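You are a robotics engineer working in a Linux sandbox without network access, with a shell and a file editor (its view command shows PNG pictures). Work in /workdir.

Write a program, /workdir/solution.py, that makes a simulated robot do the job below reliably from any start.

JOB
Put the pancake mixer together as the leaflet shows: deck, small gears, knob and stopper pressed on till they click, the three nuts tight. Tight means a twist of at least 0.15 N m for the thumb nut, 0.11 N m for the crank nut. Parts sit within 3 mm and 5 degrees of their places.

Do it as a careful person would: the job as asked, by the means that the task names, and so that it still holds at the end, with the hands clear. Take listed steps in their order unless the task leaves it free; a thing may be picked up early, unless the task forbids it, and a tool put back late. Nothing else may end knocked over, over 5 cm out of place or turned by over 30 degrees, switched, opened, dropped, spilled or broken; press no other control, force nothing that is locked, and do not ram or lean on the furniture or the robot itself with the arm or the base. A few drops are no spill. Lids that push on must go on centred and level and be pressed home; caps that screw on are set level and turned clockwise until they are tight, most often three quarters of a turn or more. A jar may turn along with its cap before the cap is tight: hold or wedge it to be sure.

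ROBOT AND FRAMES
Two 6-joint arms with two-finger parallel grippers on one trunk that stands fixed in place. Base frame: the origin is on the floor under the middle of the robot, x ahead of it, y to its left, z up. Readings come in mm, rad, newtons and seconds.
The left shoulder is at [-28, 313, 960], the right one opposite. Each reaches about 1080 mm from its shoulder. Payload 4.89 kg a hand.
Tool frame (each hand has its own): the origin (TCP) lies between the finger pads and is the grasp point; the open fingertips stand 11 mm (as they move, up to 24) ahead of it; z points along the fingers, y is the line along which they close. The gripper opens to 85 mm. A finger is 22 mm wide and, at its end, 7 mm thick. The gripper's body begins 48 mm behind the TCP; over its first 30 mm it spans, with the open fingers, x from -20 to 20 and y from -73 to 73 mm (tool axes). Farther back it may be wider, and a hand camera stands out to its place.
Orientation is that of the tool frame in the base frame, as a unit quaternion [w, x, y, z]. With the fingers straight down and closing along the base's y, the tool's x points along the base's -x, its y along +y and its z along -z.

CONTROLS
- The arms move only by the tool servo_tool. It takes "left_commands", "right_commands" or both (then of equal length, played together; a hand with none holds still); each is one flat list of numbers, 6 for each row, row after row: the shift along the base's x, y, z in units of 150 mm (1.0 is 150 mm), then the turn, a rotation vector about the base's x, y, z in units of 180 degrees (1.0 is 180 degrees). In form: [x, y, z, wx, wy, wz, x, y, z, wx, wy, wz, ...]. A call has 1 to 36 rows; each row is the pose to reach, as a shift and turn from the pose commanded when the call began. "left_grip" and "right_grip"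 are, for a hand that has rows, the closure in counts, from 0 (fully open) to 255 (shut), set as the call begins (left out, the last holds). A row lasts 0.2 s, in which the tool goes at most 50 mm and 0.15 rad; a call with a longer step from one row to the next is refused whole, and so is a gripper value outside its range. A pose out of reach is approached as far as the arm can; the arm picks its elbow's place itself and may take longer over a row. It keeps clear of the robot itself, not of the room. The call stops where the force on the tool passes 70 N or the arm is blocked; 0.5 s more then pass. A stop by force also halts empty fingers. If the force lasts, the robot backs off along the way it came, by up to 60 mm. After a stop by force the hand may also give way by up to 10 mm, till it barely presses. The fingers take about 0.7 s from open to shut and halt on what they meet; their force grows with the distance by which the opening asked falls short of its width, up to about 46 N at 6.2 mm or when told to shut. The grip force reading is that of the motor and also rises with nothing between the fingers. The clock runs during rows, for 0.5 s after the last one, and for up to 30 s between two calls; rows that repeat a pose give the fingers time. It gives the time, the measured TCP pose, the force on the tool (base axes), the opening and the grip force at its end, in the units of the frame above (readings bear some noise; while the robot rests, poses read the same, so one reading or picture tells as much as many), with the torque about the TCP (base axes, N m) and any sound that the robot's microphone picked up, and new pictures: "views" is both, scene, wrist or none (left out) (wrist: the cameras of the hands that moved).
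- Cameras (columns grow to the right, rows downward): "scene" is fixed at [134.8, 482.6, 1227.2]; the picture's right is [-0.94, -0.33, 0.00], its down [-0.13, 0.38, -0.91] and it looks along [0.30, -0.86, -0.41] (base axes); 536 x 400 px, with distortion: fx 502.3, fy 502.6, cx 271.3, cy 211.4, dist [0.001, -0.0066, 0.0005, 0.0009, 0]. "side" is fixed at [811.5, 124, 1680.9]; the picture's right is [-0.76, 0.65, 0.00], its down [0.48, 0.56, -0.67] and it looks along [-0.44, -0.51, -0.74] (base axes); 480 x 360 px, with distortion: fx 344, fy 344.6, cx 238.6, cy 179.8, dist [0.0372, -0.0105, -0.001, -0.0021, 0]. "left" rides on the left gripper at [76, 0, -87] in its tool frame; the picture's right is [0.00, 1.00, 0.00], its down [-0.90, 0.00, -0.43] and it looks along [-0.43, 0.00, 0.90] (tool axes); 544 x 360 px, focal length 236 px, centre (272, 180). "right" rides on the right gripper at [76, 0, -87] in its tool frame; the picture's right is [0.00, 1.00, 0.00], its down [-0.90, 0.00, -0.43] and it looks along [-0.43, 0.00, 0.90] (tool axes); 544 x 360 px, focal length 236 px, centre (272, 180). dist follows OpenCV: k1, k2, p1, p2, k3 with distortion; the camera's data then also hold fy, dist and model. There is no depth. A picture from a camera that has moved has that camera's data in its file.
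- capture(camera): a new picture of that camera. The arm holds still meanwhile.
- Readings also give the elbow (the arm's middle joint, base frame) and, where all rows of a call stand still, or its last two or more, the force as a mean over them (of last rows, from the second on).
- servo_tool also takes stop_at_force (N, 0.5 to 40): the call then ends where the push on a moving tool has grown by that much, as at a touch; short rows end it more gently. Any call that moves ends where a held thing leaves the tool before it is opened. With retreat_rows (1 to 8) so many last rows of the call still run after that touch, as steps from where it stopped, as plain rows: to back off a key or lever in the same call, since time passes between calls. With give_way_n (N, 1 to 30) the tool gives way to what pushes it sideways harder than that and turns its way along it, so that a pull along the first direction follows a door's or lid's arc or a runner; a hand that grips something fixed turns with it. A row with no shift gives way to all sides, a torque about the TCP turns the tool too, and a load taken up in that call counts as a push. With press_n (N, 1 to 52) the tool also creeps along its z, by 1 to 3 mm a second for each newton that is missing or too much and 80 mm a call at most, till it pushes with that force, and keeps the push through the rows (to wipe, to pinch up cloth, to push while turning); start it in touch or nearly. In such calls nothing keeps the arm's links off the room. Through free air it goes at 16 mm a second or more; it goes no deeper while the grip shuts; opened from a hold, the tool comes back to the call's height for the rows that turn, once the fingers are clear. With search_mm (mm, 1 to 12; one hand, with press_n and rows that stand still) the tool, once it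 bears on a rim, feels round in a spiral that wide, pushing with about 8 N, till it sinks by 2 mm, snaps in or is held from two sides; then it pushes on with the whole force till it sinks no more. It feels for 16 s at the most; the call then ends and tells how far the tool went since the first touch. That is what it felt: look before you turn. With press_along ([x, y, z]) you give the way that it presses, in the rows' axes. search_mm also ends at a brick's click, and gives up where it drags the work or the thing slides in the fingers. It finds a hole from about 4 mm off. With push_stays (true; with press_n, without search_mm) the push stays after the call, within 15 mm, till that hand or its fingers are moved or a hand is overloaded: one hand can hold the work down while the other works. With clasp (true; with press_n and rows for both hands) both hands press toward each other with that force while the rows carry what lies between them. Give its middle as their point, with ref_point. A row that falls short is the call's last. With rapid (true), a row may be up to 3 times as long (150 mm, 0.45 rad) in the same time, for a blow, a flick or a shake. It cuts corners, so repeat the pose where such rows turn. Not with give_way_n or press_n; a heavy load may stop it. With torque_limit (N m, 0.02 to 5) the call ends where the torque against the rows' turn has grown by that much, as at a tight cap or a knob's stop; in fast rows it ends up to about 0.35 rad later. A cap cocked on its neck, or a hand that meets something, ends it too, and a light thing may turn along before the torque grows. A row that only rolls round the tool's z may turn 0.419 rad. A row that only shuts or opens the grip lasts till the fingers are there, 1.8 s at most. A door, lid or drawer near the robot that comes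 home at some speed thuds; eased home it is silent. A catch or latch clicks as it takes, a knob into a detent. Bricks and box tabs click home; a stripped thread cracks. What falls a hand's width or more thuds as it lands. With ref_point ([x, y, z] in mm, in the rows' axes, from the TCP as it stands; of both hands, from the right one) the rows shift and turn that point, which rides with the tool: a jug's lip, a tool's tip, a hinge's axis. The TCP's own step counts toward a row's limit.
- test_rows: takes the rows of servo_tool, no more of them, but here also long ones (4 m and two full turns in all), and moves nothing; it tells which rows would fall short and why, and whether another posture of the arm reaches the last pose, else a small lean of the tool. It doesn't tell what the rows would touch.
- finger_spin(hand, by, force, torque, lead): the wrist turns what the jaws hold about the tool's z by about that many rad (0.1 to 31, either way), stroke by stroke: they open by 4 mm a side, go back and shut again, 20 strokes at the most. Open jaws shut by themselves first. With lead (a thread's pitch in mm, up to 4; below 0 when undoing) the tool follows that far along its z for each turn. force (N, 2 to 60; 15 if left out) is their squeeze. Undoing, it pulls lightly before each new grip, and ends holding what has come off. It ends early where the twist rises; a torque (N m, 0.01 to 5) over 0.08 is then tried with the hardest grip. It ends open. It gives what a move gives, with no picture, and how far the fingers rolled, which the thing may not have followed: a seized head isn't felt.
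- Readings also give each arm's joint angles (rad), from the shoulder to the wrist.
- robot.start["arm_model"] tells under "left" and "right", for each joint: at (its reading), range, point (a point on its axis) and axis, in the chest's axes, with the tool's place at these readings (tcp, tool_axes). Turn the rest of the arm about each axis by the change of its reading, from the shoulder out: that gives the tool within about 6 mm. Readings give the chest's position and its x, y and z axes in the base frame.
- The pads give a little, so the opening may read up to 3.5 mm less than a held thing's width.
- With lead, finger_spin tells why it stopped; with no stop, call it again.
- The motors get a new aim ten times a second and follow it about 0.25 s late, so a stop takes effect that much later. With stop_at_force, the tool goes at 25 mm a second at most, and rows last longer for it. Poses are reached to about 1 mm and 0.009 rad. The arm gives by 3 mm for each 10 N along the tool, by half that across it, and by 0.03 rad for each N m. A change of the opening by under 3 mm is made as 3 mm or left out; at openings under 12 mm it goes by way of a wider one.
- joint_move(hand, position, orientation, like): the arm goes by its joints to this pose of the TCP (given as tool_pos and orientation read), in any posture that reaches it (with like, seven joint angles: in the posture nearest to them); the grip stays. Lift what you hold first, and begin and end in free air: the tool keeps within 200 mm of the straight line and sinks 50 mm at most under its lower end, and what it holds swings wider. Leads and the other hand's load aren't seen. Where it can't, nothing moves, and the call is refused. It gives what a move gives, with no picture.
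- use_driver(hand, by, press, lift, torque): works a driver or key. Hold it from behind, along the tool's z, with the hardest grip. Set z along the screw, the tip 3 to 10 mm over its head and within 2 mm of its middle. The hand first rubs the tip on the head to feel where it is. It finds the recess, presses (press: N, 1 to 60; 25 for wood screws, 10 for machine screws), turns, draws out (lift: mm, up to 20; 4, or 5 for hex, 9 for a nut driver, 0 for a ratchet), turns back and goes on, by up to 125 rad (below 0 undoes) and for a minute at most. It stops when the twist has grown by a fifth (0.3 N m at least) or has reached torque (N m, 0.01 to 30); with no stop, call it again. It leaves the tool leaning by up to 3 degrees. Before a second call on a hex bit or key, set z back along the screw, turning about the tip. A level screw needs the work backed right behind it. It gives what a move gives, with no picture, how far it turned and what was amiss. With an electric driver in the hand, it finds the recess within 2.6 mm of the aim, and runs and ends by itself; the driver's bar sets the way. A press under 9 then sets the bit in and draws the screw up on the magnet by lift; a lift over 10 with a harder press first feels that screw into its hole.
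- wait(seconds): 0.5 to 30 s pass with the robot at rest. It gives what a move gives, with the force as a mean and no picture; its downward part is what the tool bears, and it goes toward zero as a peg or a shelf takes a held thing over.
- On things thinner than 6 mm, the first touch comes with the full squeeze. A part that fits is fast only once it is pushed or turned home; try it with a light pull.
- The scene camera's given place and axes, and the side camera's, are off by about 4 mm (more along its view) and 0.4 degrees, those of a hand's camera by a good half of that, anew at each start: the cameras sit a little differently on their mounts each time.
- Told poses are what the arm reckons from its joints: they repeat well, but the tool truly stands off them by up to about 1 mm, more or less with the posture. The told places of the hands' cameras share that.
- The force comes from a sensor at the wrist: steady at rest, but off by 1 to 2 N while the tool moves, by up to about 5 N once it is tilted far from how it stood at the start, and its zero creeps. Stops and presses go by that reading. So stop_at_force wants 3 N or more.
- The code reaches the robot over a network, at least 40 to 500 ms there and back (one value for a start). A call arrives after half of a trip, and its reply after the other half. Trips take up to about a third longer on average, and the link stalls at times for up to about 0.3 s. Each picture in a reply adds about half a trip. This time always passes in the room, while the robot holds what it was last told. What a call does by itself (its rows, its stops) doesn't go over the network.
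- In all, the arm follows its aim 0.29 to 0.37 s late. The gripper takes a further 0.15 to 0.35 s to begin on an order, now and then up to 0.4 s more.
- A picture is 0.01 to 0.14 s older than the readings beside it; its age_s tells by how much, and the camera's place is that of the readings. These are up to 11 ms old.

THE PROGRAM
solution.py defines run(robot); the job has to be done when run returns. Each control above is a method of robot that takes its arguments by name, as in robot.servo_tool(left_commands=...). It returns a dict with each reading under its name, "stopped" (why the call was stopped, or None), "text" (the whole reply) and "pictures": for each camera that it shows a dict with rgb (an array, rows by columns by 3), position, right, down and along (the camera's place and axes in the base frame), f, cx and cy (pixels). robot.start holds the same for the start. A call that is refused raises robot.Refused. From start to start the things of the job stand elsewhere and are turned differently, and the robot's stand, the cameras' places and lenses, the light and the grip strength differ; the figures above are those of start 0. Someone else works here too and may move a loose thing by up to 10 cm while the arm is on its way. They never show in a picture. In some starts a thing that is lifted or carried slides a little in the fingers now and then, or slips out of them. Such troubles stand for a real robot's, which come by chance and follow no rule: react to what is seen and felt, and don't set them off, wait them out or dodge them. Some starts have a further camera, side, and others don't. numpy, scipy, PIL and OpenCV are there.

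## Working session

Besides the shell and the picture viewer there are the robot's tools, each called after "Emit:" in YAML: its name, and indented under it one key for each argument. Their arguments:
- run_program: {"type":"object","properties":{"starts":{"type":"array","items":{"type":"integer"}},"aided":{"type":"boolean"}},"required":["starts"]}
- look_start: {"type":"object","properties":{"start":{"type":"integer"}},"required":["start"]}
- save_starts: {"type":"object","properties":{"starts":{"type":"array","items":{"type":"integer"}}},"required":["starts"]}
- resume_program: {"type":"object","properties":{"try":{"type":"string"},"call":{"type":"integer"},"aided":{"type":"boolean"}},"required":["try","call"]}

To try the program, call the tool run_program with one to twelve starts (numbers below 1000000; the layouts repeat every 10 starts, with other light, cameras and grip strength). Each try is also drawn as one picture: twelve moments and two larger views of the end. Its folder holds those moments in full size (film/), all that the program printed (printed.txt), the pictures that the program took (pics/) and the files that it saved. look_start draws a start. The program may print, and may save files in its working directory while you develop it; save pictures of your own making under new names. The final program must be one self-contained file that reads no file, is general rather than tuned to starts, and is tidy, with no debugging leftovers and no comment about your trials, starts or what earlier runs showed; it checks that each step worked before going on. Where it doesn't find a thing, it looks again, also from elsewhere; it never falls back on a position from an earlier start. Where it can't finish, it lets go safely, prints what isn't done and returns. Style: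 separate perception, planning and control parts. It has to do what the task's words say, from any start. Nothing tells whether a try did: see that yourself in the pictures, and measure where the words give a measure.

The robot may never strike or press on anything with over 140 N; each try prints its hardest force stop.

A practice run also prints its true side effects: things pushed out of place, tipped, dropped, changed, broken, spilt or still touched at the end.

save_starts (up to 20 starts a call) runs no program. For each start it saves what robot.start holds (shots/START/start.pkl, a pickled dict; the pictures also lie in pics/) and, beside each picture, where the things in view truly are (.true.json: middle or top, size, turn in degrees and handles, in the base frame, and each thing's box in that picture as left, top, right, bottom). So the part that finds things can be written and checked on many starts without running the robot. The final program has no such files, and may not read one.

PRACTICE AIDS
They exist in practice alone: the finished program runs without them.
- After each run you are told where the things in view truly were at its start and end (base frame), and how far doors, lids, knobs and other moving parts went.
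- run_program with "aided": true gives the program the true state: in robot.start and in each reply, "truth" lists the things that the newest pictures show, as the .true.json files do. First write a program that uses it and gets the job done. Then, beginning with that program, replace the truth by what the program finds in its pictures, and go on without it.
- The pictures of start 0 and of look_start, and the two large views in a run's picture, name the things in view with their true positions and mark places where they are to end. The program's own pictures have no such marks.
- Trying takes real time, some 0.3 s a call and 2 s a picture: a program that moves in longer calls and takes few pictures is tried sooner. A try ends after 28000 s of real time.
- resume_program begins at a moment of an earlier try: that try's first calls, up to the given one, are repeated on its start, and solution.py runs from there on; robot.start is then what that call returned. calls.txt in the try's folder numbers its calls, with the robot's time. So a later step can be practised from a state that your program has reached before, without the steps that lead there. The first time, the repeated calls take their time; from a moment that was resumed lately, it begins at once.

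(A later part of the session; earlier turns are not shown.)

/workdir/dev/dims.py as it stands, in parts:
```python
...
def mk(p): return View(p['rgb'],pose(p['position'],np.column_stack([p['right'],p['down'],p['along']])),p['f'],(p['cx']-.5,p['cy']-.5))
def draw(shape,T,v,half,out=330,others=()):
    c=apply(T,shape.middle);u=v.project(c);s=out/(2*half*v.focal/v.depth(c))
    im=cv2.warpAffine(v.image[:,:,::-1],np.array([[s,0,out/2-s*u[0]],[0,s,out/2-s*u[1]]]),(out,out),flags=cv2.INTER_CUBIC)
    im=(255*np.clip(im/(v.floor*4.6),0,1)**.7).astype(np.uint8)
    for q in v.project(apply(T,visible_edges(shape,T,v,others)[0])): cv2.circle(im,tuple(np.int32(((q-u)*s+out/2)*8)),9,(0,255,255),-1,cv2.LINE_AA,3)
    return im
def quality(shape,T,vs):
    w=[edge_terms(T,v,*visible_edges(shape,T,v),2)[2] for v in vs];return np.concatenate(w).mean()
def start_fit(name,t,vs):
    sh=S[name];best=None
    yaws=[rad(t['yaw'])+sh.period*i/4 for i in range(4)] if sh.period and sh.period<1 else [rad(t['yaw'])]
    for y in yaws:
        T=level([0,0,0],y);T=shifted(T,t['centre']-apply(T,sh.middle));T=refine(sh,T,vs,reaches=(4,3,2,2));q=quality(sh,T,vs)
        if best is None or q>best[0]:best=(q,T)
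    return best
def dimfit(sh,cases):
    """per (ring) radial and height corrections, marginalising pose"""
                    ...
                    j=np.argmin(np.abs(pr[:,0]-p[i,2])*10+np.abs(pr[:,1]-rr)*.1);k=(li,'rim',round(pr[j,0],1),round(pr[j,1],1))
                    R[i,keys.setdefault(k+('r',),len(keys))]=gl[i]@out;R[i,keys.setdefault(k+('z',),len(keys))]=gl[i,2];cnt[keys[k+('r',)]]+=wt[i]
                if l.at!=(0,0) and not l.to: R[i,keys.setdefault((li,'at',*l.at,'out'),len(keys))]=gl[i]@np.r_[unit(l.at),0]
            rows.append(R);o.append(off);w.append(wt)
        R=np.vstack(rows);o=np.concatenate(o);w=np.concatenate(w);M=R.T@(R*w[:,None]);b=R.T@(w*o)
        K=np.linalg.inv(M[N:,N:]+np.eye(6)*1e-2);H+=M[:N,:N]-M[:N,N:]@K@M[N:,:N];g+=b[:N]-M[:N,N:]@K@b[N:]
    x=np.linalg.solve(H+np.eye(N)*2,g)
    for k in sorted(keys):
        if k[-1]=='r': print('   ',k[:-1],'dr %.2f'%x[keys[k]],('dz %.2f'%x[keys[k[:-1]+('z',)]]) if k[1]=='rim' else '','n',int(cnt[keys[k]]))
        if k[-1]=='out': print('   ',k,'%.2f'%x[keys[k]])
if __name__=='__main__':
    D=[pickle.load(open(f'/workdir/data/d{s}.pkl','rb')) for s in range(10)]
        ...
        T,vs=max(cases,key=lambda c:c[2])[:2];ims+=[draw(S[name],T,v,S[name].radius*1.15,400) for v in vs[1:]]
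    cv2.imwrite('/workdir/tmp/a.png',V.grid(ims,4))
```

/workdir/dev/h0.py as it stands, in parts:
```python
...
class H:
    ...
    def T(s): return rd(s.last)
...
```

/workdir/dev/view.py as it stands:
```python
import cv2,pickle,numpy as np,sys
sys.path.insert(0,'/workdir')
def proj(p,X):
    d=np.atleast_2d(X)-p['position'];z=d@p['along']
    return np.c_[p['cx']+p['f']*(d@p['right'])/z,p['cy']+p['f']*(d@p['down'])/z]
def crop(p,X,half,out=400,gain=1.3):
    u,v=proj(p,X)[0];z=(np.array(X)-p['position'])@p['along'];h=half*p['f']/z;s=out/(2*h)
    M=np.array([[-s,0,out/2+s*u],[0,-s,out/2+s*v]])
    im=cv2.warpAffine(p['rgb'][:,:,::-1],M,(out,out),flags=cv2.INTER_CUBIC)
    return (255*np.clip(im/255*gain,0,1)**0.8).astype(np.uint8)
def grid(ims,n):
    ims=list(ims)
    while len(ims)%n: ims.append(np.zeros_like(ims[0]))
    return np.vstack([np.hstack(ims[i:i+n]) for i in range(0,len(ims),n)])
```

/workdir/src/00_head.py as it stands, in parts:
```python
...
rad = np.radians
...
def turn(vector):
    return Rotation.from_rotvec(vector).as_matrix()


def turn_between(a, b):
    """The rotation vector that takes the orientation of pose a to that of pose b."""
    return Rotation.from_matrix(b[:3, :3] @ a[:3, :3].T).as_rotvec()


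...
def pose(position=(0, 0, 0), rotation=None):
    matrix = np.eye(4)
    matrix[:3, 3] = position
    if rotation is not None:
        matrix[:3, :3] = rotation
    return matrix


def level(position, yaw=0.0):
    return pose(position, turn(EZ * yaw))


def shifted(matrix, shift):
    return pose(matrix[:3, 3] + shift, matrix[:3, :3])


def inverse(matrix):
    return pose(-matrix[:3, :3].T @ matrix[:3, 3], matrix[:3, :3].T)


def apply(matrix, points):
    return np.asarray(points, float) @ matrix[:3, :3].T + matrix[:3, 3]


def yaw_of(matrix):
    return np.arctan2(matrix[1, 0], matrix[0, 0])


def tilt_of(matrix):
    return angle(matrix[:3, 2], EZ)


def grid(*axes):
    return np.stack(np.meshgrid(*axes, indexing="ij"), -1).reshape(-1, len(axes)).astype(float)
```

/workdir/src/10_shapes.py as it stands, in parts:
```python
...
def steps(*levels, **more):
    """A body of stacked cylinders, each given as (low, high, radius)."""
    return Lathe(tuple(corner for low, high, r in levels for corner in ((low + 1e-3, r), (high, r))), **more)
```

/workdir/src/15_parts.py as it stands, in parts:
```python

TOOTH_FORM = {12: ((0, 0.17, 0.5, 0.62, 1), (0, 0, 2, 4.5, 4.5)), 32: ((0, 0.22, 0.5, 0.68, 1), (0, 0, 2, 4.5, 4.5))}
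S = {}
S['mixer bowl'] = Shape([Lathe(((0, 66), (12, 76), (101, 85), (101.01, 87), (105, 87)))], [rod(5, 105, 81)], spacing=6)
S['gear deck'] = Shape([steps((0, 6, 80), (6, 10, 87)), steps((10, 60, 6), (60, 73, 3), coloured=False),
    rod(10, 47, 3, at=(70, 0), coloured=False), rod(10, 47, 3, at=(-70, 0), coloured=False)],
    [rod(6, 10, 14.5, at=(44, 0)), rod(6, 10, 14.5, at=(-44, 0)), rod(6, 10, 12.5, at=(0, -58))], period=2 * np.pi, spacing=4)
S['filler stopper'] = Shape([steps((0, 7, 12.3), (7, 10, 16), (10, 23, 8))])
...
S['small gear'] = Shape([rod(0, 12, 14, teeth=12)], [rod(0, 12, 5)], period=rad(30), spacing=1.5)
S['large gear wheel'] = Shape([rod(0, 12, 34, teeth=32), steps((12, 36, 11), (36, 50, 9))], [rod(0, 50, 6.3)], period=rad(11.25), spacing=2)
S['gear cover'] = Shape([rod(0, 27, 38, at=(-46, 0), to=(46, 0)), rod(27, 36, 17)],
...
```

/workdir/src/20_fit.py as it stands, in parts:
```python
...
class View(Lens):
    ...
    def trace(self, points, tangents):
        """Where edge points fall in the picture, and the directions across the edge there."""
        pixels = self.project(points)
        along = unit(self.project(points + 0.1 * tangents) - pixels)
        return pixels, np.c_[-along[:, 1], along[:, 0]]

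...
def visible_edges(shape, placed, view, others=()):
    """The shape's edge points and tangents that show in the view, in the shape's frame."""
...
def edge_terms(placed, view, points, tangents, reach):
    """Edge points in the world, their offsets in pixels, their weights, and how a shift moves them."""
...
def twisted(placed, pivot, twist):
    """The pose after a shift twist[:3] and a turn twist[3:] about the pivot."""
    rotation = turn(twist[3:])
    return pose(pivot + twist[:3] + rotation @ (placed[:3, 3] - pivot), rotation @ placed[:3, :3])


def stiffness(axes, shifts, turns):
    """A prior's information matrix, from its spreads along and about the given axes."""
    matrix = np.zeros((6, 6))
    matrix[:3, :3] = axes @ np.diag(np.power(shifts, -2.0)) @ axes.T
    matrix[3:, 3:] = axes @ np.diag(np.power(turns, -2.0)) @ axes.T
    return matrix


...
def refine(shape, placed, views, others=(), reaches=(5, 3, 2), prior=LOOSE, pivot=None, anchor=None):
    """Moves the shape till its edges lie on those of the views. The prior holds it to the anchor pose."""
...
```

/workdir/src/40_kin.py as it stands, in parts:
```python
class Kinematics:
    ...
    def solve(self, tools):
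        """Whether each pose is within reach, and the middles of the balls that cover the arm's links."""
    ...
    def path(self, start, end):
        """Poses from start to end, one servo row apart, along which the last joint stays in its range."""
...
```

View /workdir/start0/pics/000_side.png

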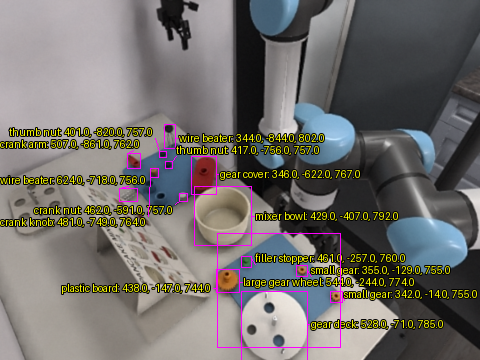

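```bash
cd /workdir && cat > dev/cal.py <<'E'
from dims import *
np.set_printoptions(precision=2,suppress=True,linewidth=160)
L=pickle.load(open('/workdir/runs/008_start7/log.pkl','rb'))['log']
for l in L:
    p=l['pic'];C=pose(p['position'],np.column_stack([p['right'],p['down'],p['along']]))
    X=inverse(l['tool'])@C
    print(l['name'][:6],np.round(l['tool'][:3,3]),'roll %.0f'%np.degrees(l['q'][6]),X[:3,3],np.degrees(Rotation.from_matrix(X[:3,:3]).as_rotvec()),'cmd err',(l['tool'][:3,3]-l['cmd'][:3,3]) if 'cmd' in l else '',np.degrees(turn_between(l['cmd'],l['tool'])) if 'cmd' in l else '')
E
cd dev && python3 cal.py; cat ../runs/008_start7/printed.txt | head -40
```

```text
roll [498. -80. 895.] roll 0 [ 76.93   0.77 -87.36] [-20.02 -20.07  88.49] cmd err [-0.6  0.2  0.4] [ 0.22  0.05 -0.14]
roll [499. -80. 895.] roll 60 [ 76.8   -0.46 -87.3 ] [-20.02 -20.05  88.36] cmd err [-0.3 -0.2 -0.1] [-0.07  0.14  0.1 ]
roll [499. -80. 895.] roll 120 [ 75.75  -1.52 -87.5 ] [-20.11 -19.88  88.32] cmd err [ 0.2  0.2 -0.1] [0.18 0.31 0.05]
roll [499. -80. 895.] roll 166 [ 74.76  -1.   -87.44] [-19.97 -19.9   88.31] cmd err [0.3 0.2 0. ] [-0.62  0.03 -0.25]
roll [499. -80. 895.] roll -60 [ 75.75   1.27 -87.29] [-19.9  -19.94  88.4 ] cmd err [ 0.  -0.4  0.1] [-0.25 -0.07  0.05]
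roll [499. -80. 895.] roll -120 [ 74.59   0.58 -87.41] [-19.97 -19.9   88.46] cmd err [ 0.  -0.1  0. ] [ 0.07 -0.14 -0.15]
roll [499. -80. 895.] roll -165 [ 74.6   -0.11 -87.45] [-19.97 -19.97  88.5 ] cmd err [-0.1  0.  -0.1] [ 0.01 -0.11  0.16]
tilt [ 464. -144.  882.] roll -90 [ 74.86   0.76 -87.51] [-19.84 -19.93  88.32] cmd err [0.65 0.2  0.48] [0.05 0.21 0.07]
tilt [ 426. -124.  874.] roll 0 [ 76.31   0.2  -87.68] [-19.96 -19.95  88.32] cmd err [-0.65 -0.01 -0.27] [ 0.25 -0.01 -0.15]
tilt [441. -86. 889.] roll 90 [ 75.84  -1.22 -87.46] [-20.08 -19.96  88.34] cmd err [ 0.27  0.21 -0.01] [ 0.03 -0.13  0.09]
tilt [558. -73. 889.] roll -90 [ 74.85   1.46 -87.  ] [-19.85 -19.99  88.39] cmd err [-0.4   0.22 -0.12] [ 0.08  0.09 -0.17]
tilt [518. -58. 899.] roll 0 [ 76.72   0.38 -86.78] [-20.04 -20.06  88.35] cmd err [-0.39  0.47  0.  ] [-0.27  0.05  0.02]
tilt [528. -19. 885.] roll 90 [ 76.31  -1.28 -86.59] [-20.04 -20.    88.34] cmd err [ 0.44 -0.37  0.24] [ 0.11 -0.12  0.23]
tilt [ 534. -154.  875.] roll -90 [ 75.4    1.27 -86.94] [-19.91 -19.92  88.33] cmd err [-0.2   0.63 -0.22] [-0.22 -0.01 -0.07]
tilt [ 503. -130.  893.] roll -0 [ 77.07   0.07 -86.99] [-20.02 -20.04  88.3 ] cmd err [-0.04 -0.7   0.39] [ 0.04 -0.13 -0.02]
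tilt [530. -95. 897.] roll 90 [ 76.21  -1.57 -86.8 ] [-20.1  -19.9   88.33] cmd err [ 0.21  0.64 -0.34] [0.03 0.09 0.11]
tilt [481. -59. 899.] roll -90 [ 75.29   0.65 -87.78] [-20.01 -19.95  88.46] cmd err [-0.2  -0.82  0.31] [-0.02  0.14 -0.11]
tilt [440. -55. 887.] roll 0 [ 77.07   0.78 -87.76] [-19.99 -20.14  88.32] cmd err [ 0.18  0.57 -0.12] [-0.03  0.14 -0.21]
tilt [444. -15. 873.] roll 90 [ 76.63  -1.14 -87.7 ] [-20.11 -20.    88.39] cmd err [-0.17 -0.28 -0.1 ] [-0.22  0.14 -0.17]
shift [570. -25. 886.] roll -17 [ 76.68   0.9  -87.31] [-19.93 -20.07  88.36] cmd err [-0.06  0.19  0.6 ] [0.06 0.15 0.  ]
shift [ 452. -117.  885.] roll -17 [ 76.46   0.79 -87.4 ] [-19.93 -19.94  88.38] cmd err [ 0.14 -0.06 -0.3 ] [-0.22 -0.08  0.16]
shift [432.   7. 885.] roll -17 [ 76.17   0.98 -87.4 ] [-19.94 -20.12  88.36] cmd err [-0.14 -0.17 -0.2 ] [ 0.46  0.1  -0.25]
shift [ 567. -167.  885.] roll -17 [ 76.81   0.95 -87.23] [-19.95 -20.06  88.37] cmd err [ 0.44 -0.13  0.4 ] [-0.28  0.16  0.33]
low [ 546. -184.  859.] roll -90 [ 75.93   0.95 -86.29] [-20.02 -19.99  88.4 ] cmd err [-0.81  0.4  -0.4 ] [-0.02  0.11 -0.12]
low [ 560. -122.  892.] roll 90 [ 75.78  -1.19 -86.75] [-20.12 -19.96  88.37] cmd err [-0.41 -0.14  0.05] [ 0.43 -0.12 -0.11]
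finger [ 401. -190.  900.] roll 28 [ 77.    -0.29 -87.34] [-19.97 -19.96  88.41] cmd err  
finger [ 399. -190.  900.] roll 29 [ 76.89  -0.09 -87.32] [-20.03 -19.98  88.35] cmd err  
finger [ 400. -190.  900.] roll 28 [ 76.7    0.02 -87.27] [-20.02 -20.04  88.4 ] cmd err  
finger [ 400. -190.  900.] roll 28 [ 76.64  -0.05 -87.61] [-19.99 -19.98  88.39] cmd err  
large  [ 309. -262.  860.] roll -0 [ 77.07  -0.11 -87.33] [-20.07 -19.99  88.43] cmd err [-0.13 -0.26  0.83] [-0.23  0.1   0.38]
large  [ 311. -256.  859.] roll 60 [ 76.39  -1.16 -87.4 ] [-20.06 -19.92  88.34] cmd err [-0.61  0.22 -0.47] [ 0.    0.   -0.36]
large  [ 318. -256.  859.] roll 119 [ 75.13  -1.38 -87.32] [-20.   -19.86  88.34] cmd err [ 0.83 -0.03 -0.27] [0.1  0.06 0.4 ]
large  [ 313. -219.  849.] roll 100 [ 76.22  -1.07 -87.22] [-19.99 -20.    88.44] cmd err [ 0.03 -0.1   0.74] [ 0.03 -0.26  0.23]
large  [ 288. -223.  846.] roll 60 [ 76.83  -0.2  -87.24] [-19.98 -20.21  88.43] cmd err [-0.26  0.36  0.14] [ 0.16 -0.06 -0.15]
large  [ 340. -261.  856.] roll 0 [ 76.61  -0.07 -86.84] [-19.96 -20.09  88.42] cmd err [-1.08  0.25  0.64] [-0.18  0.23  0.17]
small  [ 428. -274.  814.] roll 0 [ 76.92  -0.36 -87.26] [-20.12 -20.05  88.36] cmd err [-0.3  -0.04 -0.28] [-0.11 -0.35 -0.17]
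small  [ 425. -280.  814.] roll 60 [ 76.35  -1.36 -87.4 ] [-20.   -19.96  88.31] cmd err [0.4  0.18 0.22] [-0.01 -0.26 -0.24]
small  [ 417. -280.  814.] roll 120 [ 74.74  -1.18 -87.82] [-19.94 -19.9   88.41] cmd err [-0.3   0.29 -0.08] [0.1  0.06 0.43]
small  [ 422. -255.  812.] roll 100 [ 75.68  -1.32 -87.04] [-20.01 -19.84  88.48] cmd err [ 0.   -0.13  0.9 ] [-0.09 -0.04 -0.14]
small  [ 412. -253.  809.] roll 60 [ 76.44  -0.82 -87.56] [-20.02 -20.07  88.39] cmd err [ 0.66 -0.34 -0.69] [ 0.21  0.44 -0.09]
small  [ 448. -274.  807.] roll 0 [ 76.99   0.05 -87.09] [-19.91 -20.06  87.99] cmd err [-0.78 -0.07  0.08] [ 0.13 -0.35 -0.44]
filler [ 533. -270.  818.] roll 0 [ 76.77   0.11 -87.96] [-19.95 -20.07  88.39] cmd err [ 0.   -0.45 -0.98] [ 0.23 -0.11 -0.12]
filler [ 529. -276.  820.] roll 60 [ 76.2   -0.76 -87.4 ] [-19.98 -19.97  88.33] cmd err [-0.43  0.26  0.62] [ 0.    0.   -0.02]
filler [ 522. -277.  819.] roll 120 [ 75.08  -1.13 -87.2 ] [-20.03 -19.92  88.31] cmd err [-0.03 -0.29 -0.28] [0.08 0.31 0.14]
filler [ 527. -250.  817.] roll 100 [ 76.17  -1.17 -87.34] [-20.03 -19.93  88.41] cmd err [0.07 0.75 0.36] [-0.08 -0.21 -0.02]
filler [ 516. -250.  815.] roll 60 [ 76.3   -0.9  -87.81] [-20.   -19.99  88.39] cmd err [ 0.12 -0.64 -0.1 ] [-0.16  0.08  0.13]
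filler [ 554. -270.  812.] roll 0 [ 76.84   0.1  -86.81] [-19.97 -20.12  88.37] cmd err [ 0.22  0.22 -0.12] [ 0.03  0.1  -0.19]
mixer  [ 381. -444.  992.] roll -0 [ 76.32  -0.48 -87.55] [-19.99 -19.9   88.39] cmd err [ 0.41  0.24 -0.08] [0.03 0.11 0.3 ]
mixer  [ 426. -429.  992.] roll 90 [ 74.99  -0.99 -87.27] [-19.97 -19.91  88.38] cmd err [ 0.08  0.32 -0.28] [-0.19 -0.13 -0.11]
mixer  [ 390. -491.  992.] roll -90 [ 76.74   0.88 -87.37] [-20.02 -20.05  88.41] cmd err [-0.75  0.37  0.02] [-0.05 -0.15 -0.06]
mixer  [ 376. -281.  940.] roll 90 [ 76.1   -1.1  -87.42] [-19.94 -19.92  88.44] cmd err [ 0.06 -0.63  0.41] [ 0.18 -0.21 -0.18]
None [379.5, 559.1, 1179.3] [-48.0, 297.1, 1352.0]
skip low 0
STOP stopped in row 1 (right hand): the force on the tool changed by as much as was asked; the commanded pose now lies on the row's line, as far along as the tool got
STOP stopped in row 1 (right hand): the force on the tool changed by as much as was asked; the commanded pose now lies on the row's line, as far along as the tool got
touch 255 0.0 [(np.float64(773.0), 0.9), (np.float64(773.0), 1.3)]
STOP stopped in row 1 (right hand): the force on the tool changed by as much as was asked; the commanded pose now lies on the row's line, as far along as the tool got
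STOP stopped in row 1 (right hand): the force on the tool changed by as much as was asked; the commanded pose now lies on the row's line, as far along as the tool got
touch 180 24.8 [(np.float64(773.2), 1.3), (np.float64(773.0), 0.6)]
STOP stopped in row 1 (right hand): the force on the tool changed by as much as was asked; the commanded pose now lies on the row's line, as far along as the tool got
STOP stopped in row 1 (right hand): the force on the tool changed by as much as was asked; the commanded pose now lies on the row's line, as far along as the tool got
touch 90 54.8 [(np.float64(769.3), 1.6), (np.float64(769.1), 1.3)]
STOP stopped in row 2 (right hand): the force on the tool changed by as much as was asked; the commanded pose now lies on the row's line, as far along as the tool got
STOP stopped in row 1 (right hand): the force on the tool changed by as much as was asked; the commanded pose now lies on the row's line, as far along as the tool got
touch 0 84.8 [(np.float64(760.2), -0.1), (np.float64(760.3), 0.5)]
time_s: 173.6
left_tool_pos: [379.9, 559.1, 1179.3]
left_orientation: [0.0, 0.0, 1.0, 0.0]
left_force: [-1.0, -0.3, 0.9]
left_torque: [0.04, -0.13, 0.0]
left_opening: 85.3
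left_grasp_force: 0.0
left_joint angles: [-0.805, -0.396, 0.0, 1.789, 1.393, 1.571, -0.805]
left_elbow: [-48.0, 296.9, 1351.9]
right_tool_pos: [400.0, -190.0, 766.5]
right_orientation: [0.0, 0.121, 0.993, -0.001]
right_force: [-1.0, -0.2, 0.3]
right_torque: [0.01, -0.14, 0.01]
right_opening: 84.8
right_grasp_force: 0.1
right_joint angles: [0.264, 0.304, 0.0, 2.414, 2.717, 1.573, 0.506]
right_elbow: [180.9, -380.0, 1366.0]
right joints allow a turn about the tool's z of: [2.443, -3.491]
chest position: [-0.0, 0.0, 960.0]
chest axes: [[1.0, 0.0, 0.0], [0.0, 1.0, 0.0], [0.0, 0.0, 1.0]]
```

```bash
cd /workdir/dev && cat > cal.py <<'E'
from dims import *
np.set_printoptions(precision=2,suppress=True,linewidth=160)
def camof(p): return pose(p['position'],np.column_stack([p['right'],p['down'],p['along']]))
def study(L):
    A=[];b=[]
    for l in L:
        C=camof(l['pic']);T=l['tool']
        A.append(np.c_[T[:3,:3],np.eye(3)]);b.append(C[:3,3]-T[:3,3])
    A=np.vstack(A);b=np.concatenate(b);x=np.linalg.lstsq(A,b,rcond=None)[0];r=(b-A@x).reshape(-1,3)
    print('tool-frame',x[:3],'base-frame',x[3:],'res',r.std(0))
    return r
L=pickle.load(open('/workdir/runs/008_start7/log.pkl','rb'))['log']
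study(L)
for s in range(10):
    study(pickle.load(open(f'/workdir/data/d{s}.pkl','rb'))['log'])
E
python3 cal.py
```

```text
tool-frame [ 75.65  -0.05 -87.05] base-frame [-1.25  0.06  0.29] res [0.2  0.19 0.2 ]
tool-frame [ 75.69  -0.01 -80.42] base-frame [-1.25  0.28  6.87] res [0.19 0.23 0.2 ]
tool-frame [ 75.73   0.05 -79.86] base-frame [-1.16  0.28  7.44] res [0.21 0.2  0.18]
tool-frame [ 75.78   0.04 -76.14] base-frame [ 1.15 -0.48 11.16] res [0.25 0.25 0.19]
tool-frame [ 75.66   0.02 -80.49] base-frame [-0.12 -1.37  6.83] res [0.21 0.22 0.19]
tool-frame [ 75.73  -0.01 -75.18] base-frame [-1.18  0.24 12.13] res [0.23 0.22 0.21]
tool-frame [ 75.65   0.02 -74.71] base-frame [ 0.2   1.46 12.73] res [0.2  0.19 0.21]
tool-frame [ 75.71   0.01 -77.27] base-frame [ 0.56 -0.91  9.99] res [0.16 0.15 0.18]
tool-frame [ 75.73  -0.02 -74.28] base-frame [-1.18  0.15 12.98] res [0.26 0.24 0.22]
tool-frame [ 75.75   0.06 -80.64] base-frame [-0.35  1.36  6.8 ] res [0.24 0.24 0.19]
tool-frame [ 75.69   0.07 -87.2 ] base-frame [-0.91 -1.17  0.13] res [0.21 0.25 0.24]
```

```bash
cd /workdir/dev && cat > cal.py <<'E'
from dims import *
np.set_printoptions(precision=2,suppress=True,linewidth=160)
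def camof(p): return pose(p['position'],Rotation.from_matrix(np.column_stack([p['right'],p['down'],p['along']])).as_matrix())
NOM=np.array([75.7,0,-87.3])
def views_of(L,e=None):
    if e is None: e=np.mean([l['pic']['position']-apply(l['tool'],NOM) for l in L],0)
    out=[]
    for l in L:
        v=mk(l['pic']);v.told=shifted(camof(l['pic']),-e);v.camera=v.told.copy();v.free[215:,150:400]=0;out.append(v)
    return out
def bundle(items,X=np.eye(4),reaches=(4,3,2,2),fit_f=False):
    """items: list of [shape,T,views]"""
    for reach in reaches:
        for it in items:
            for v in it[2]: v.camera=v.told@X
        E=[[(v,*visible_edges(sh,T,v)) for v in vs] for sh,T,vs in items]
        for _ in range(3):
            n=len(items);Hs=np.zeros((6*n+7,6*n+7));g=np.zeros(6*n+7)
            for i,(sh,T,vs) in enumerate(items):
                for v,p,t in E[i]:
                    if len(p)<6: continue
                    v.camera=v.told@X
                    W,o,w,gain=edge_terms(T,v,p,t,reach);R=np.zeros((len(p),6*n+7))
                    R[:,6*i:6*i+6]=np.c_[gain,np.cross(W-T[:3,3],gain)]
                    Rc=v.camera[:3,:3];R[:,-7:-1]=-np.c_[gain@Rc,np.cross(W-v.eye,gain)@Rc]
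                    if fit_f:
                        px,nn=v.trace(W,t@T[:3,:3].T);R[:,-1]=np.sum((px-v.centre)*nn,1)/v.focal
                    Hs+=R.T@(R*w[:,None]);g+=R.T@(w*o)
                if not sh.period: Hs[6*i+3:6*i+6,6*i+3:6*i+6]+=1e6*np.outer(T[:3,2],T[:3,2])
            x=np.linalg.solve(Hs+np.eye(6*n+7)*1e-2,g)
            for i,it in enumerate(items): it[1]=twisted(it[1],it[1][:3,3],x[6*i:6*i+6])
            X=X@pose(x[-7:-4],turn(x[-4:-1]))
            for v in {id(v):v for it in items for v in it[2]}.values(): v.focal+=x[-1]
    for it in items:
        for v in it[2]: v.camera=v.told@X
    return X
def show(X): return np.r_[X[:3,3],np.degrees(Rotation.from_matrix(X[:3,:3]).as_rotvec())]
if __name__=='__main__':
    L=pickle.load(open('/workdir/runs/008_start7/log.pkl','rb'))['log']
    vs=views_of(L);dv=[v for v,l in zip(vs,L) if l['name'] in('roll','tilt','shift','low')]
    sh=S['gear deck'];it=[[sh,level([499,-80,749],rad(31)),dv]]
    X=bundle(it,reaches=(6,4,3,2,2));T=it[0][1];print(show(X),T[:3,3],np.degrees([tilt_of(T),yaw_of(T)]),dv[0].focal,quality(sh,T,dv))
    dimfit(sh,[(T,dv)])
    for v in dv:
        T1=refine(sh,T,[v],reaches=(2,2),prior=stiffness(np.eye(3),(9,9,9),(1e-4,1e-4,1e-2)));print((T1[:3,3]-T[:3,3]),end=' ')
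    cv2.imwrite('/workdir/tmp/a.png',V.grid([draw(sh,T,dv[i],100,760) for i in (1,10,23,24)],2))
E
python3 cal.py
```

```text
[ 0.74  2.33 -0.31  0.02 -0.03 -0.31] [499.55 -79.97 751.38] [ 0.13 31.37] 236.5 0.6245031094083132
    (0, 'rim', np.float64(6.0), np.float64(87.0)) dr 0.01 dz -0.03 n 505
    (0, 'rim', np.float64(10.0), np.float64(87.0)) dr 0.02 dz 0.14 n 2322
    (0, 'side', np.float64(6.0), np.float64(10.0)) dr 0.00  n 22
    (1, 'rim', np.float64(10.0), np.float64(6.0)) dr -0.05 dz 0.19 n 129
    (1, 'rim', np.float64(60.0), np.float64(3.0)) dr -0.13 dz 0.53 n 81
    (1, 'rim', np.float64(60.0), np.float64(6.0)) dr -0.12 dz -0.01 n 124
    (1, 'rim', np.float64(73.0), np.float64(3.0)) dr -0.14 dz -0.45 n 86
    (1, 'side', np.float64(10.0), np.float64(60.0)) dr -0.12  n 394
    (1, 'side', np.float64(60.0), np.float64(73.0)) dr -0.09  n 81
    (2, 'at', 70, 0, 'out') -0.07
    (2, 'rim', np.int64(47), np.int64(3)) dr -0.31 dz -0.51 n 71
    (2, 'side', np.int64(10), np.int64(47)) dr -0.09  n 234
    (3, 'at', -70, 0, 'out') 0.05
    (3, 'rim', np.int64(47), np.int64(3)) dr -0.38 dz -0.28 n 87
    (3, 'side', np.int64(10), np.int64(47)) dr -0.08  n 301
    (4, 'at', 44, 0, 'out') -0.85
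    (4, 'rim', np.float64(6.0), np.float64(14.5)) dr -0.04 dz 0.47 n 115
    (4, 'rim', np.float64(10.0), np.float64(14.5)) dr -0.10 dz -0.33 n 163
    (5, 'at', -44, 0, 'out') -0.72
    (5, 'rim', np.float64(6.0), np.float64(14.5)) dr 0.00 dz 0.13 n 124
    (5, 'rim', np.float64(10.0), np.float64(14.5)) dr -0.12 dz -0.23 n 164
    (6, 'at', 0, -58, 'out') 0.87
    (6, 'rim', np.float64(6.0), np.float64(12.5)) dr 0.03 dz 0.50 n 75
    (6, 'rim', np.float64(10.0), np.float64(12.5)) dr -0.19 dz -0.12 n 139
[0.01 0.02 0.25] [0.04 0.19 0.14] [-0.06  0.15  0.21] [0.1  0.   0.33] [-0.06 -0.13 -0.19] [-0.02 -0.02  0.06] [ 0.02 -0.    0.27] [ 0.39  0.29 -0.25] [ 0.06 -0.02  0.37] [ 0.1  -0.14 -0.1 ] [-0.27 -0.08 -0.09] [0.05 0.05 0.04] [-0.21  0.27 -0.  ] [-0.14  0.16 -0.44] [-0.   -0.3   0.31] [-0.1  -0.05 -0.16] [-0.11 -0.11 -0.08] [-0.48  0.36  0.43] [-0.26  0.23  0.32] [-0.06  0.02  0.12] [ 0.1  -0.02  0.85] [-0.    0.2   0.13] [ 0.06 -0.   -0.16] [-0.33  0.3  -0.73] [-0.02 -0.17 -0.2 ] 
```

View /workdir/tmp/a.png

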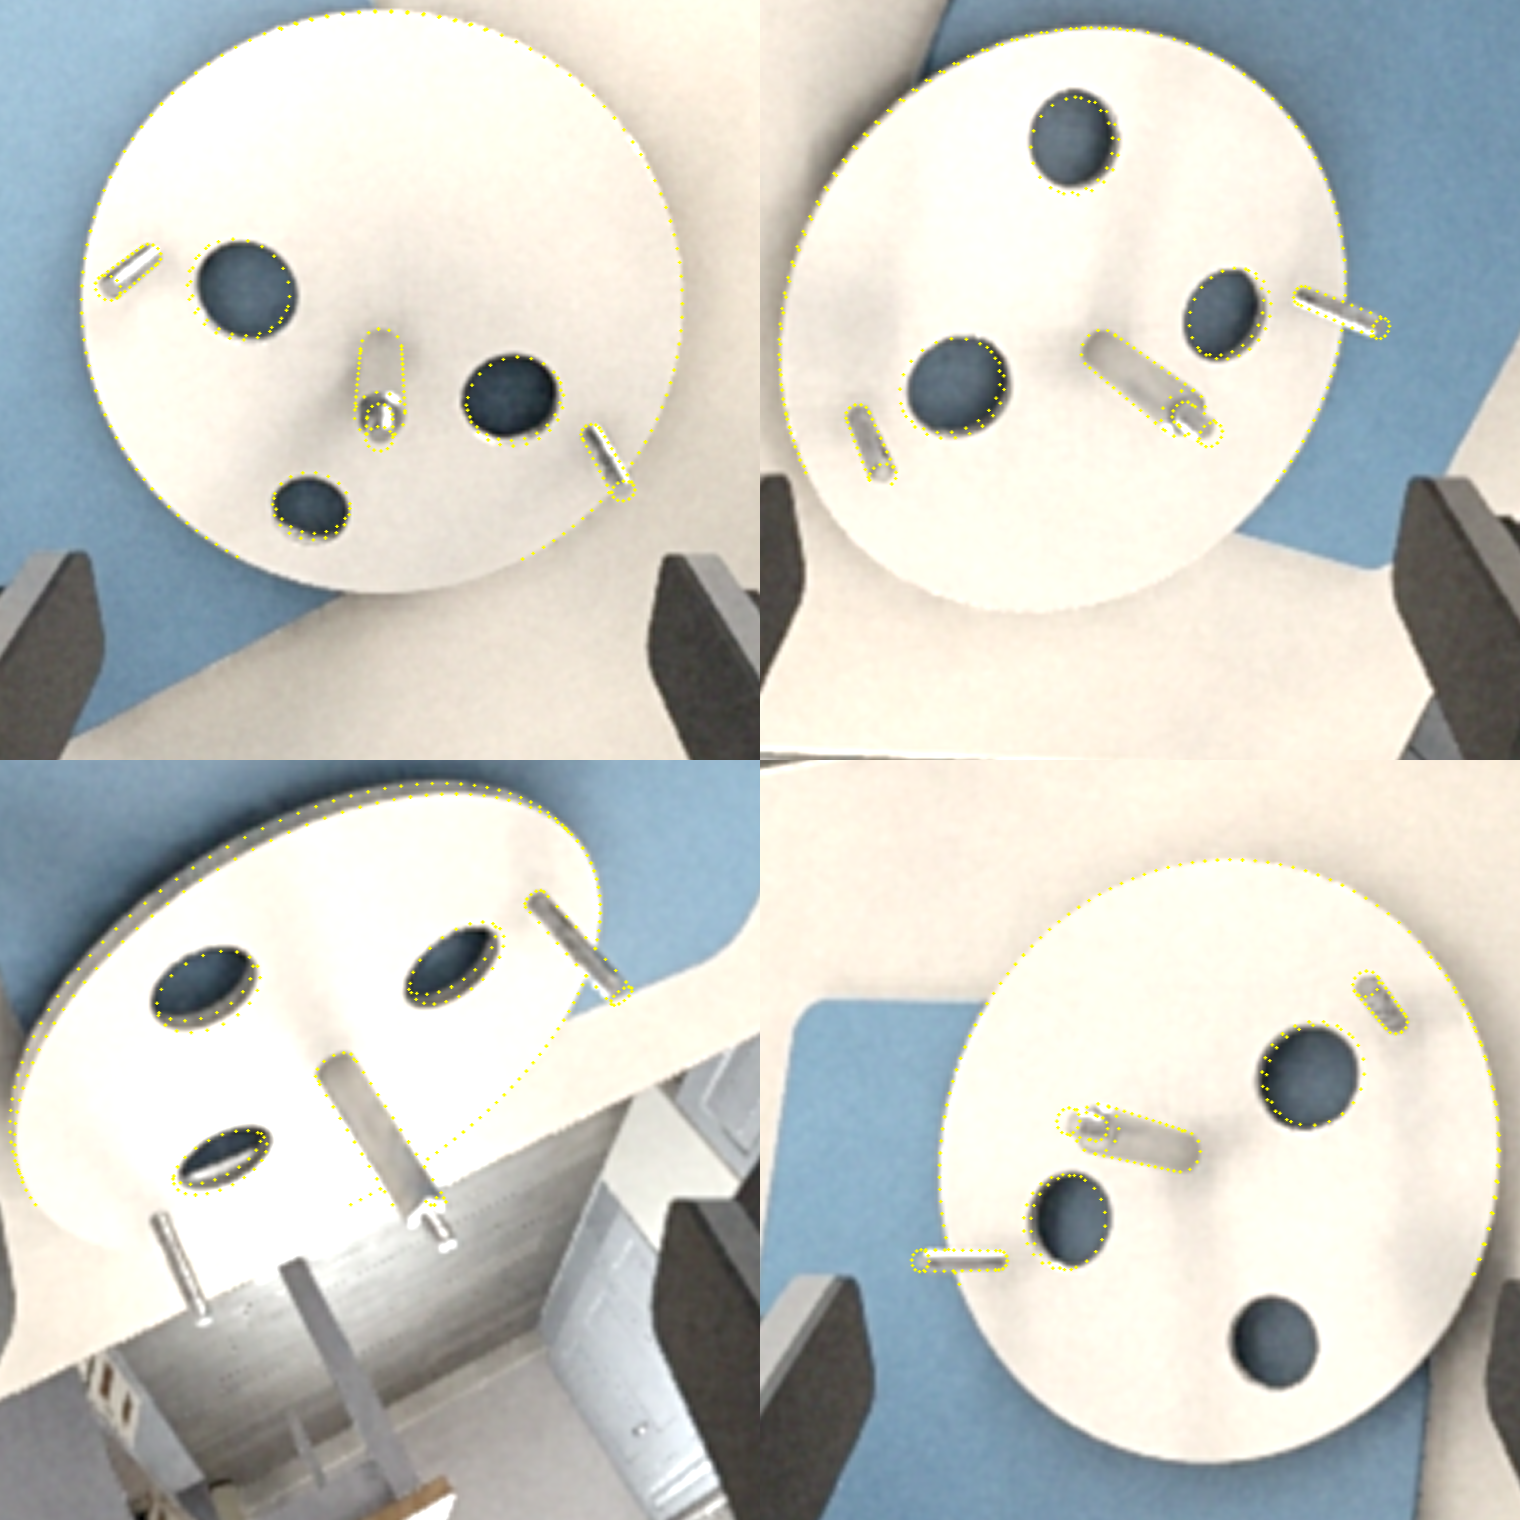

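```bash
cd /workdir && python3 - <<'E'
import re
s=open('src/15_parts.py').read()
s=s.replace("32: ((0, 0.22","30: ((0, 0.22")
s=s.replace("""steps((0, 6, 80), (6, 10, 87)), steps((10, 60, 6), (60, 73, 3), coloured=False),
    rod(10, 47, 3, at=(70, 0), coloured=False), rod(10, 47, 3, at=(-70, 0), coloured=False)],
    [rod(6, 10, 14.5, at=(44, 0)), rod(6, 10, 14.5, at=(-44, 0)), rod(6, 10, 12.5, at=(0, -58))]""",
"""steps((0, 8, 80), (8, 12, 87)), steps((12, 62, 6), (62, 73, 3), coloured=False),
    rod(12, 48, 3, at=(70, 0), coloured=False), rod(12, 48, 3, at=(-70, 0), coloured=False)],
    [rod(8, 12, 14.5, at=(42, 0)), rod(8, 12, 14.5, at=(-42, 0)), rod(8, 12, 12.5, at=(0, -60))]""")
s=s.replace("rod(0, 12, 34, teeth=32)","rod(0, 12, 32, teeth=30)").replace("period=rad(11.25)","period=rad(12)")
open('src/15_parts.py','w').write(s)
E
cd dev && cat > cal2.py <<'E'
from cal import *
import os
names=sys.argv[1:]
cases={n:[] for n in S};cal={}
if os.path.exists('/workdir/data/cal.pkl'): cal=pickle.load(open('/workdir/data/cal.pkl','rb'))
for s in range(10):
    d=pickle.load(open(f'/workdir/data/d{s}.pkl','rb'));L=d['log'];vs=views_of(L)
    X=cal.get(s,np.eye(4))
    for v in vs: v.camera=v.told@X
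    items=[];nm=[]
    for name in S:
        idx=[i for i,l in enumerate(L) if l['name']==name]
        for i in range(0,len(idx),3):
            t=L[idx[i]]['thing']
            if t['tilt'] or not any(u['name']==name and u['centre']==t['centre'] for u in L[idx[i+2]]['truth']):continue
            w=[vs[j] for j in idx[i:i+3]];q,T=start_fit(name,t,w);items.append([S[name],T,w]);nm.append((name,t))
    good=[it for it,(n,t) in zip(items,nm) if n in('gear deck','filler stopper','small gear','crank knob','crank arm','large gear wheel','gear cover')]
    X=bundle(good,X,reaches=(3,2,2));cal[s]=X;print(s,show(X))
    for v in vs: v.camera=v.told@X
    for (sh,T,w),(n,t) in zip(items,nm):
        T=refine(sh,T,w,reaches=(3,2));cases[n].append((T,w,quality(sh,T,w),np.r_[apply(T,sh.middle)-t['centre'],T[2,3]-t['foot_top_z'][0],np.degrees(tilt_of(T))]))
    for v,l in zip(vs,L):
        if l['name'] in('survey','board'): v.image=None
pickle.dump(cal,open('/workdir/data/cal.pkl','wb'))
ims=[]
for n,c in cases.items():
    if names and not any(a in n for a in names): continue
    E=np.array([k[3] for k in c]);print(n,len(c),'q',np.round([k[2] for k in c],2),'err',np.round(np.median(E,0),1),np.round(E.std(0),1))
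    dimfit(S[n],[k[:2] for k in c])
    T,w=max(c,key=lambda k:k[2])[:2];ims+=[draw(S[n],T,v,S[n].radius*1.15,400) for v in w[1:]]
cv2.imwrite('/workdir/tmp/a.png',V.grid(ims,4))
E
sed -i "s/print('   ',k\[:-1\],/print('   ',[a if isinstance(a,str) else float(a) for a in k[:-1]],/" dims.py; time python3 cal2.py
```

```text
0 [ 2.16  4.9  -6.88  0.4  -0.12 -0.02]
1 [-1.11 -8.63 17.44  0.08 -0.14 -0.25]
2 [ 0.42 -7.66 16.53  0.03 -0.11  0.12]Traceback (most recent call last):
  File "/workdir/dev/cal2.py", line 21, in <module>
    T=refine(sh,T,w,reaches=(3,2));cases[n].append((T,w,quality(sh,T,w),np.r_[apply(T,sh.middle)-t['centre'],T[2,3]-t['foot_top_z'][0],np.degrees(tilt_of(T))]))
                                                        ~~~~~~~^^^^^^^^
  File "/workdir/dev/dims.py", line 12, in quality
    w=[edge_terms(T,v,*visible_edges(shape,T,v),2)[2] for v in vs];return np.concatenate(w).mean()
       ~~~~~~~~~~^^^^^^^^^^^^^^^^^^^^^^^^^^^^^^^^^
  File "<string>", line 91, in edge_terms
  File "<string>", line 64, in find_edges
  File "<string>", line 9, in sample
ValueError: cannot reshape array of size 0 into shape (0,newaxis,2)

real	0m4.225s
user	0m4.220s
sys	0m0.208s
```

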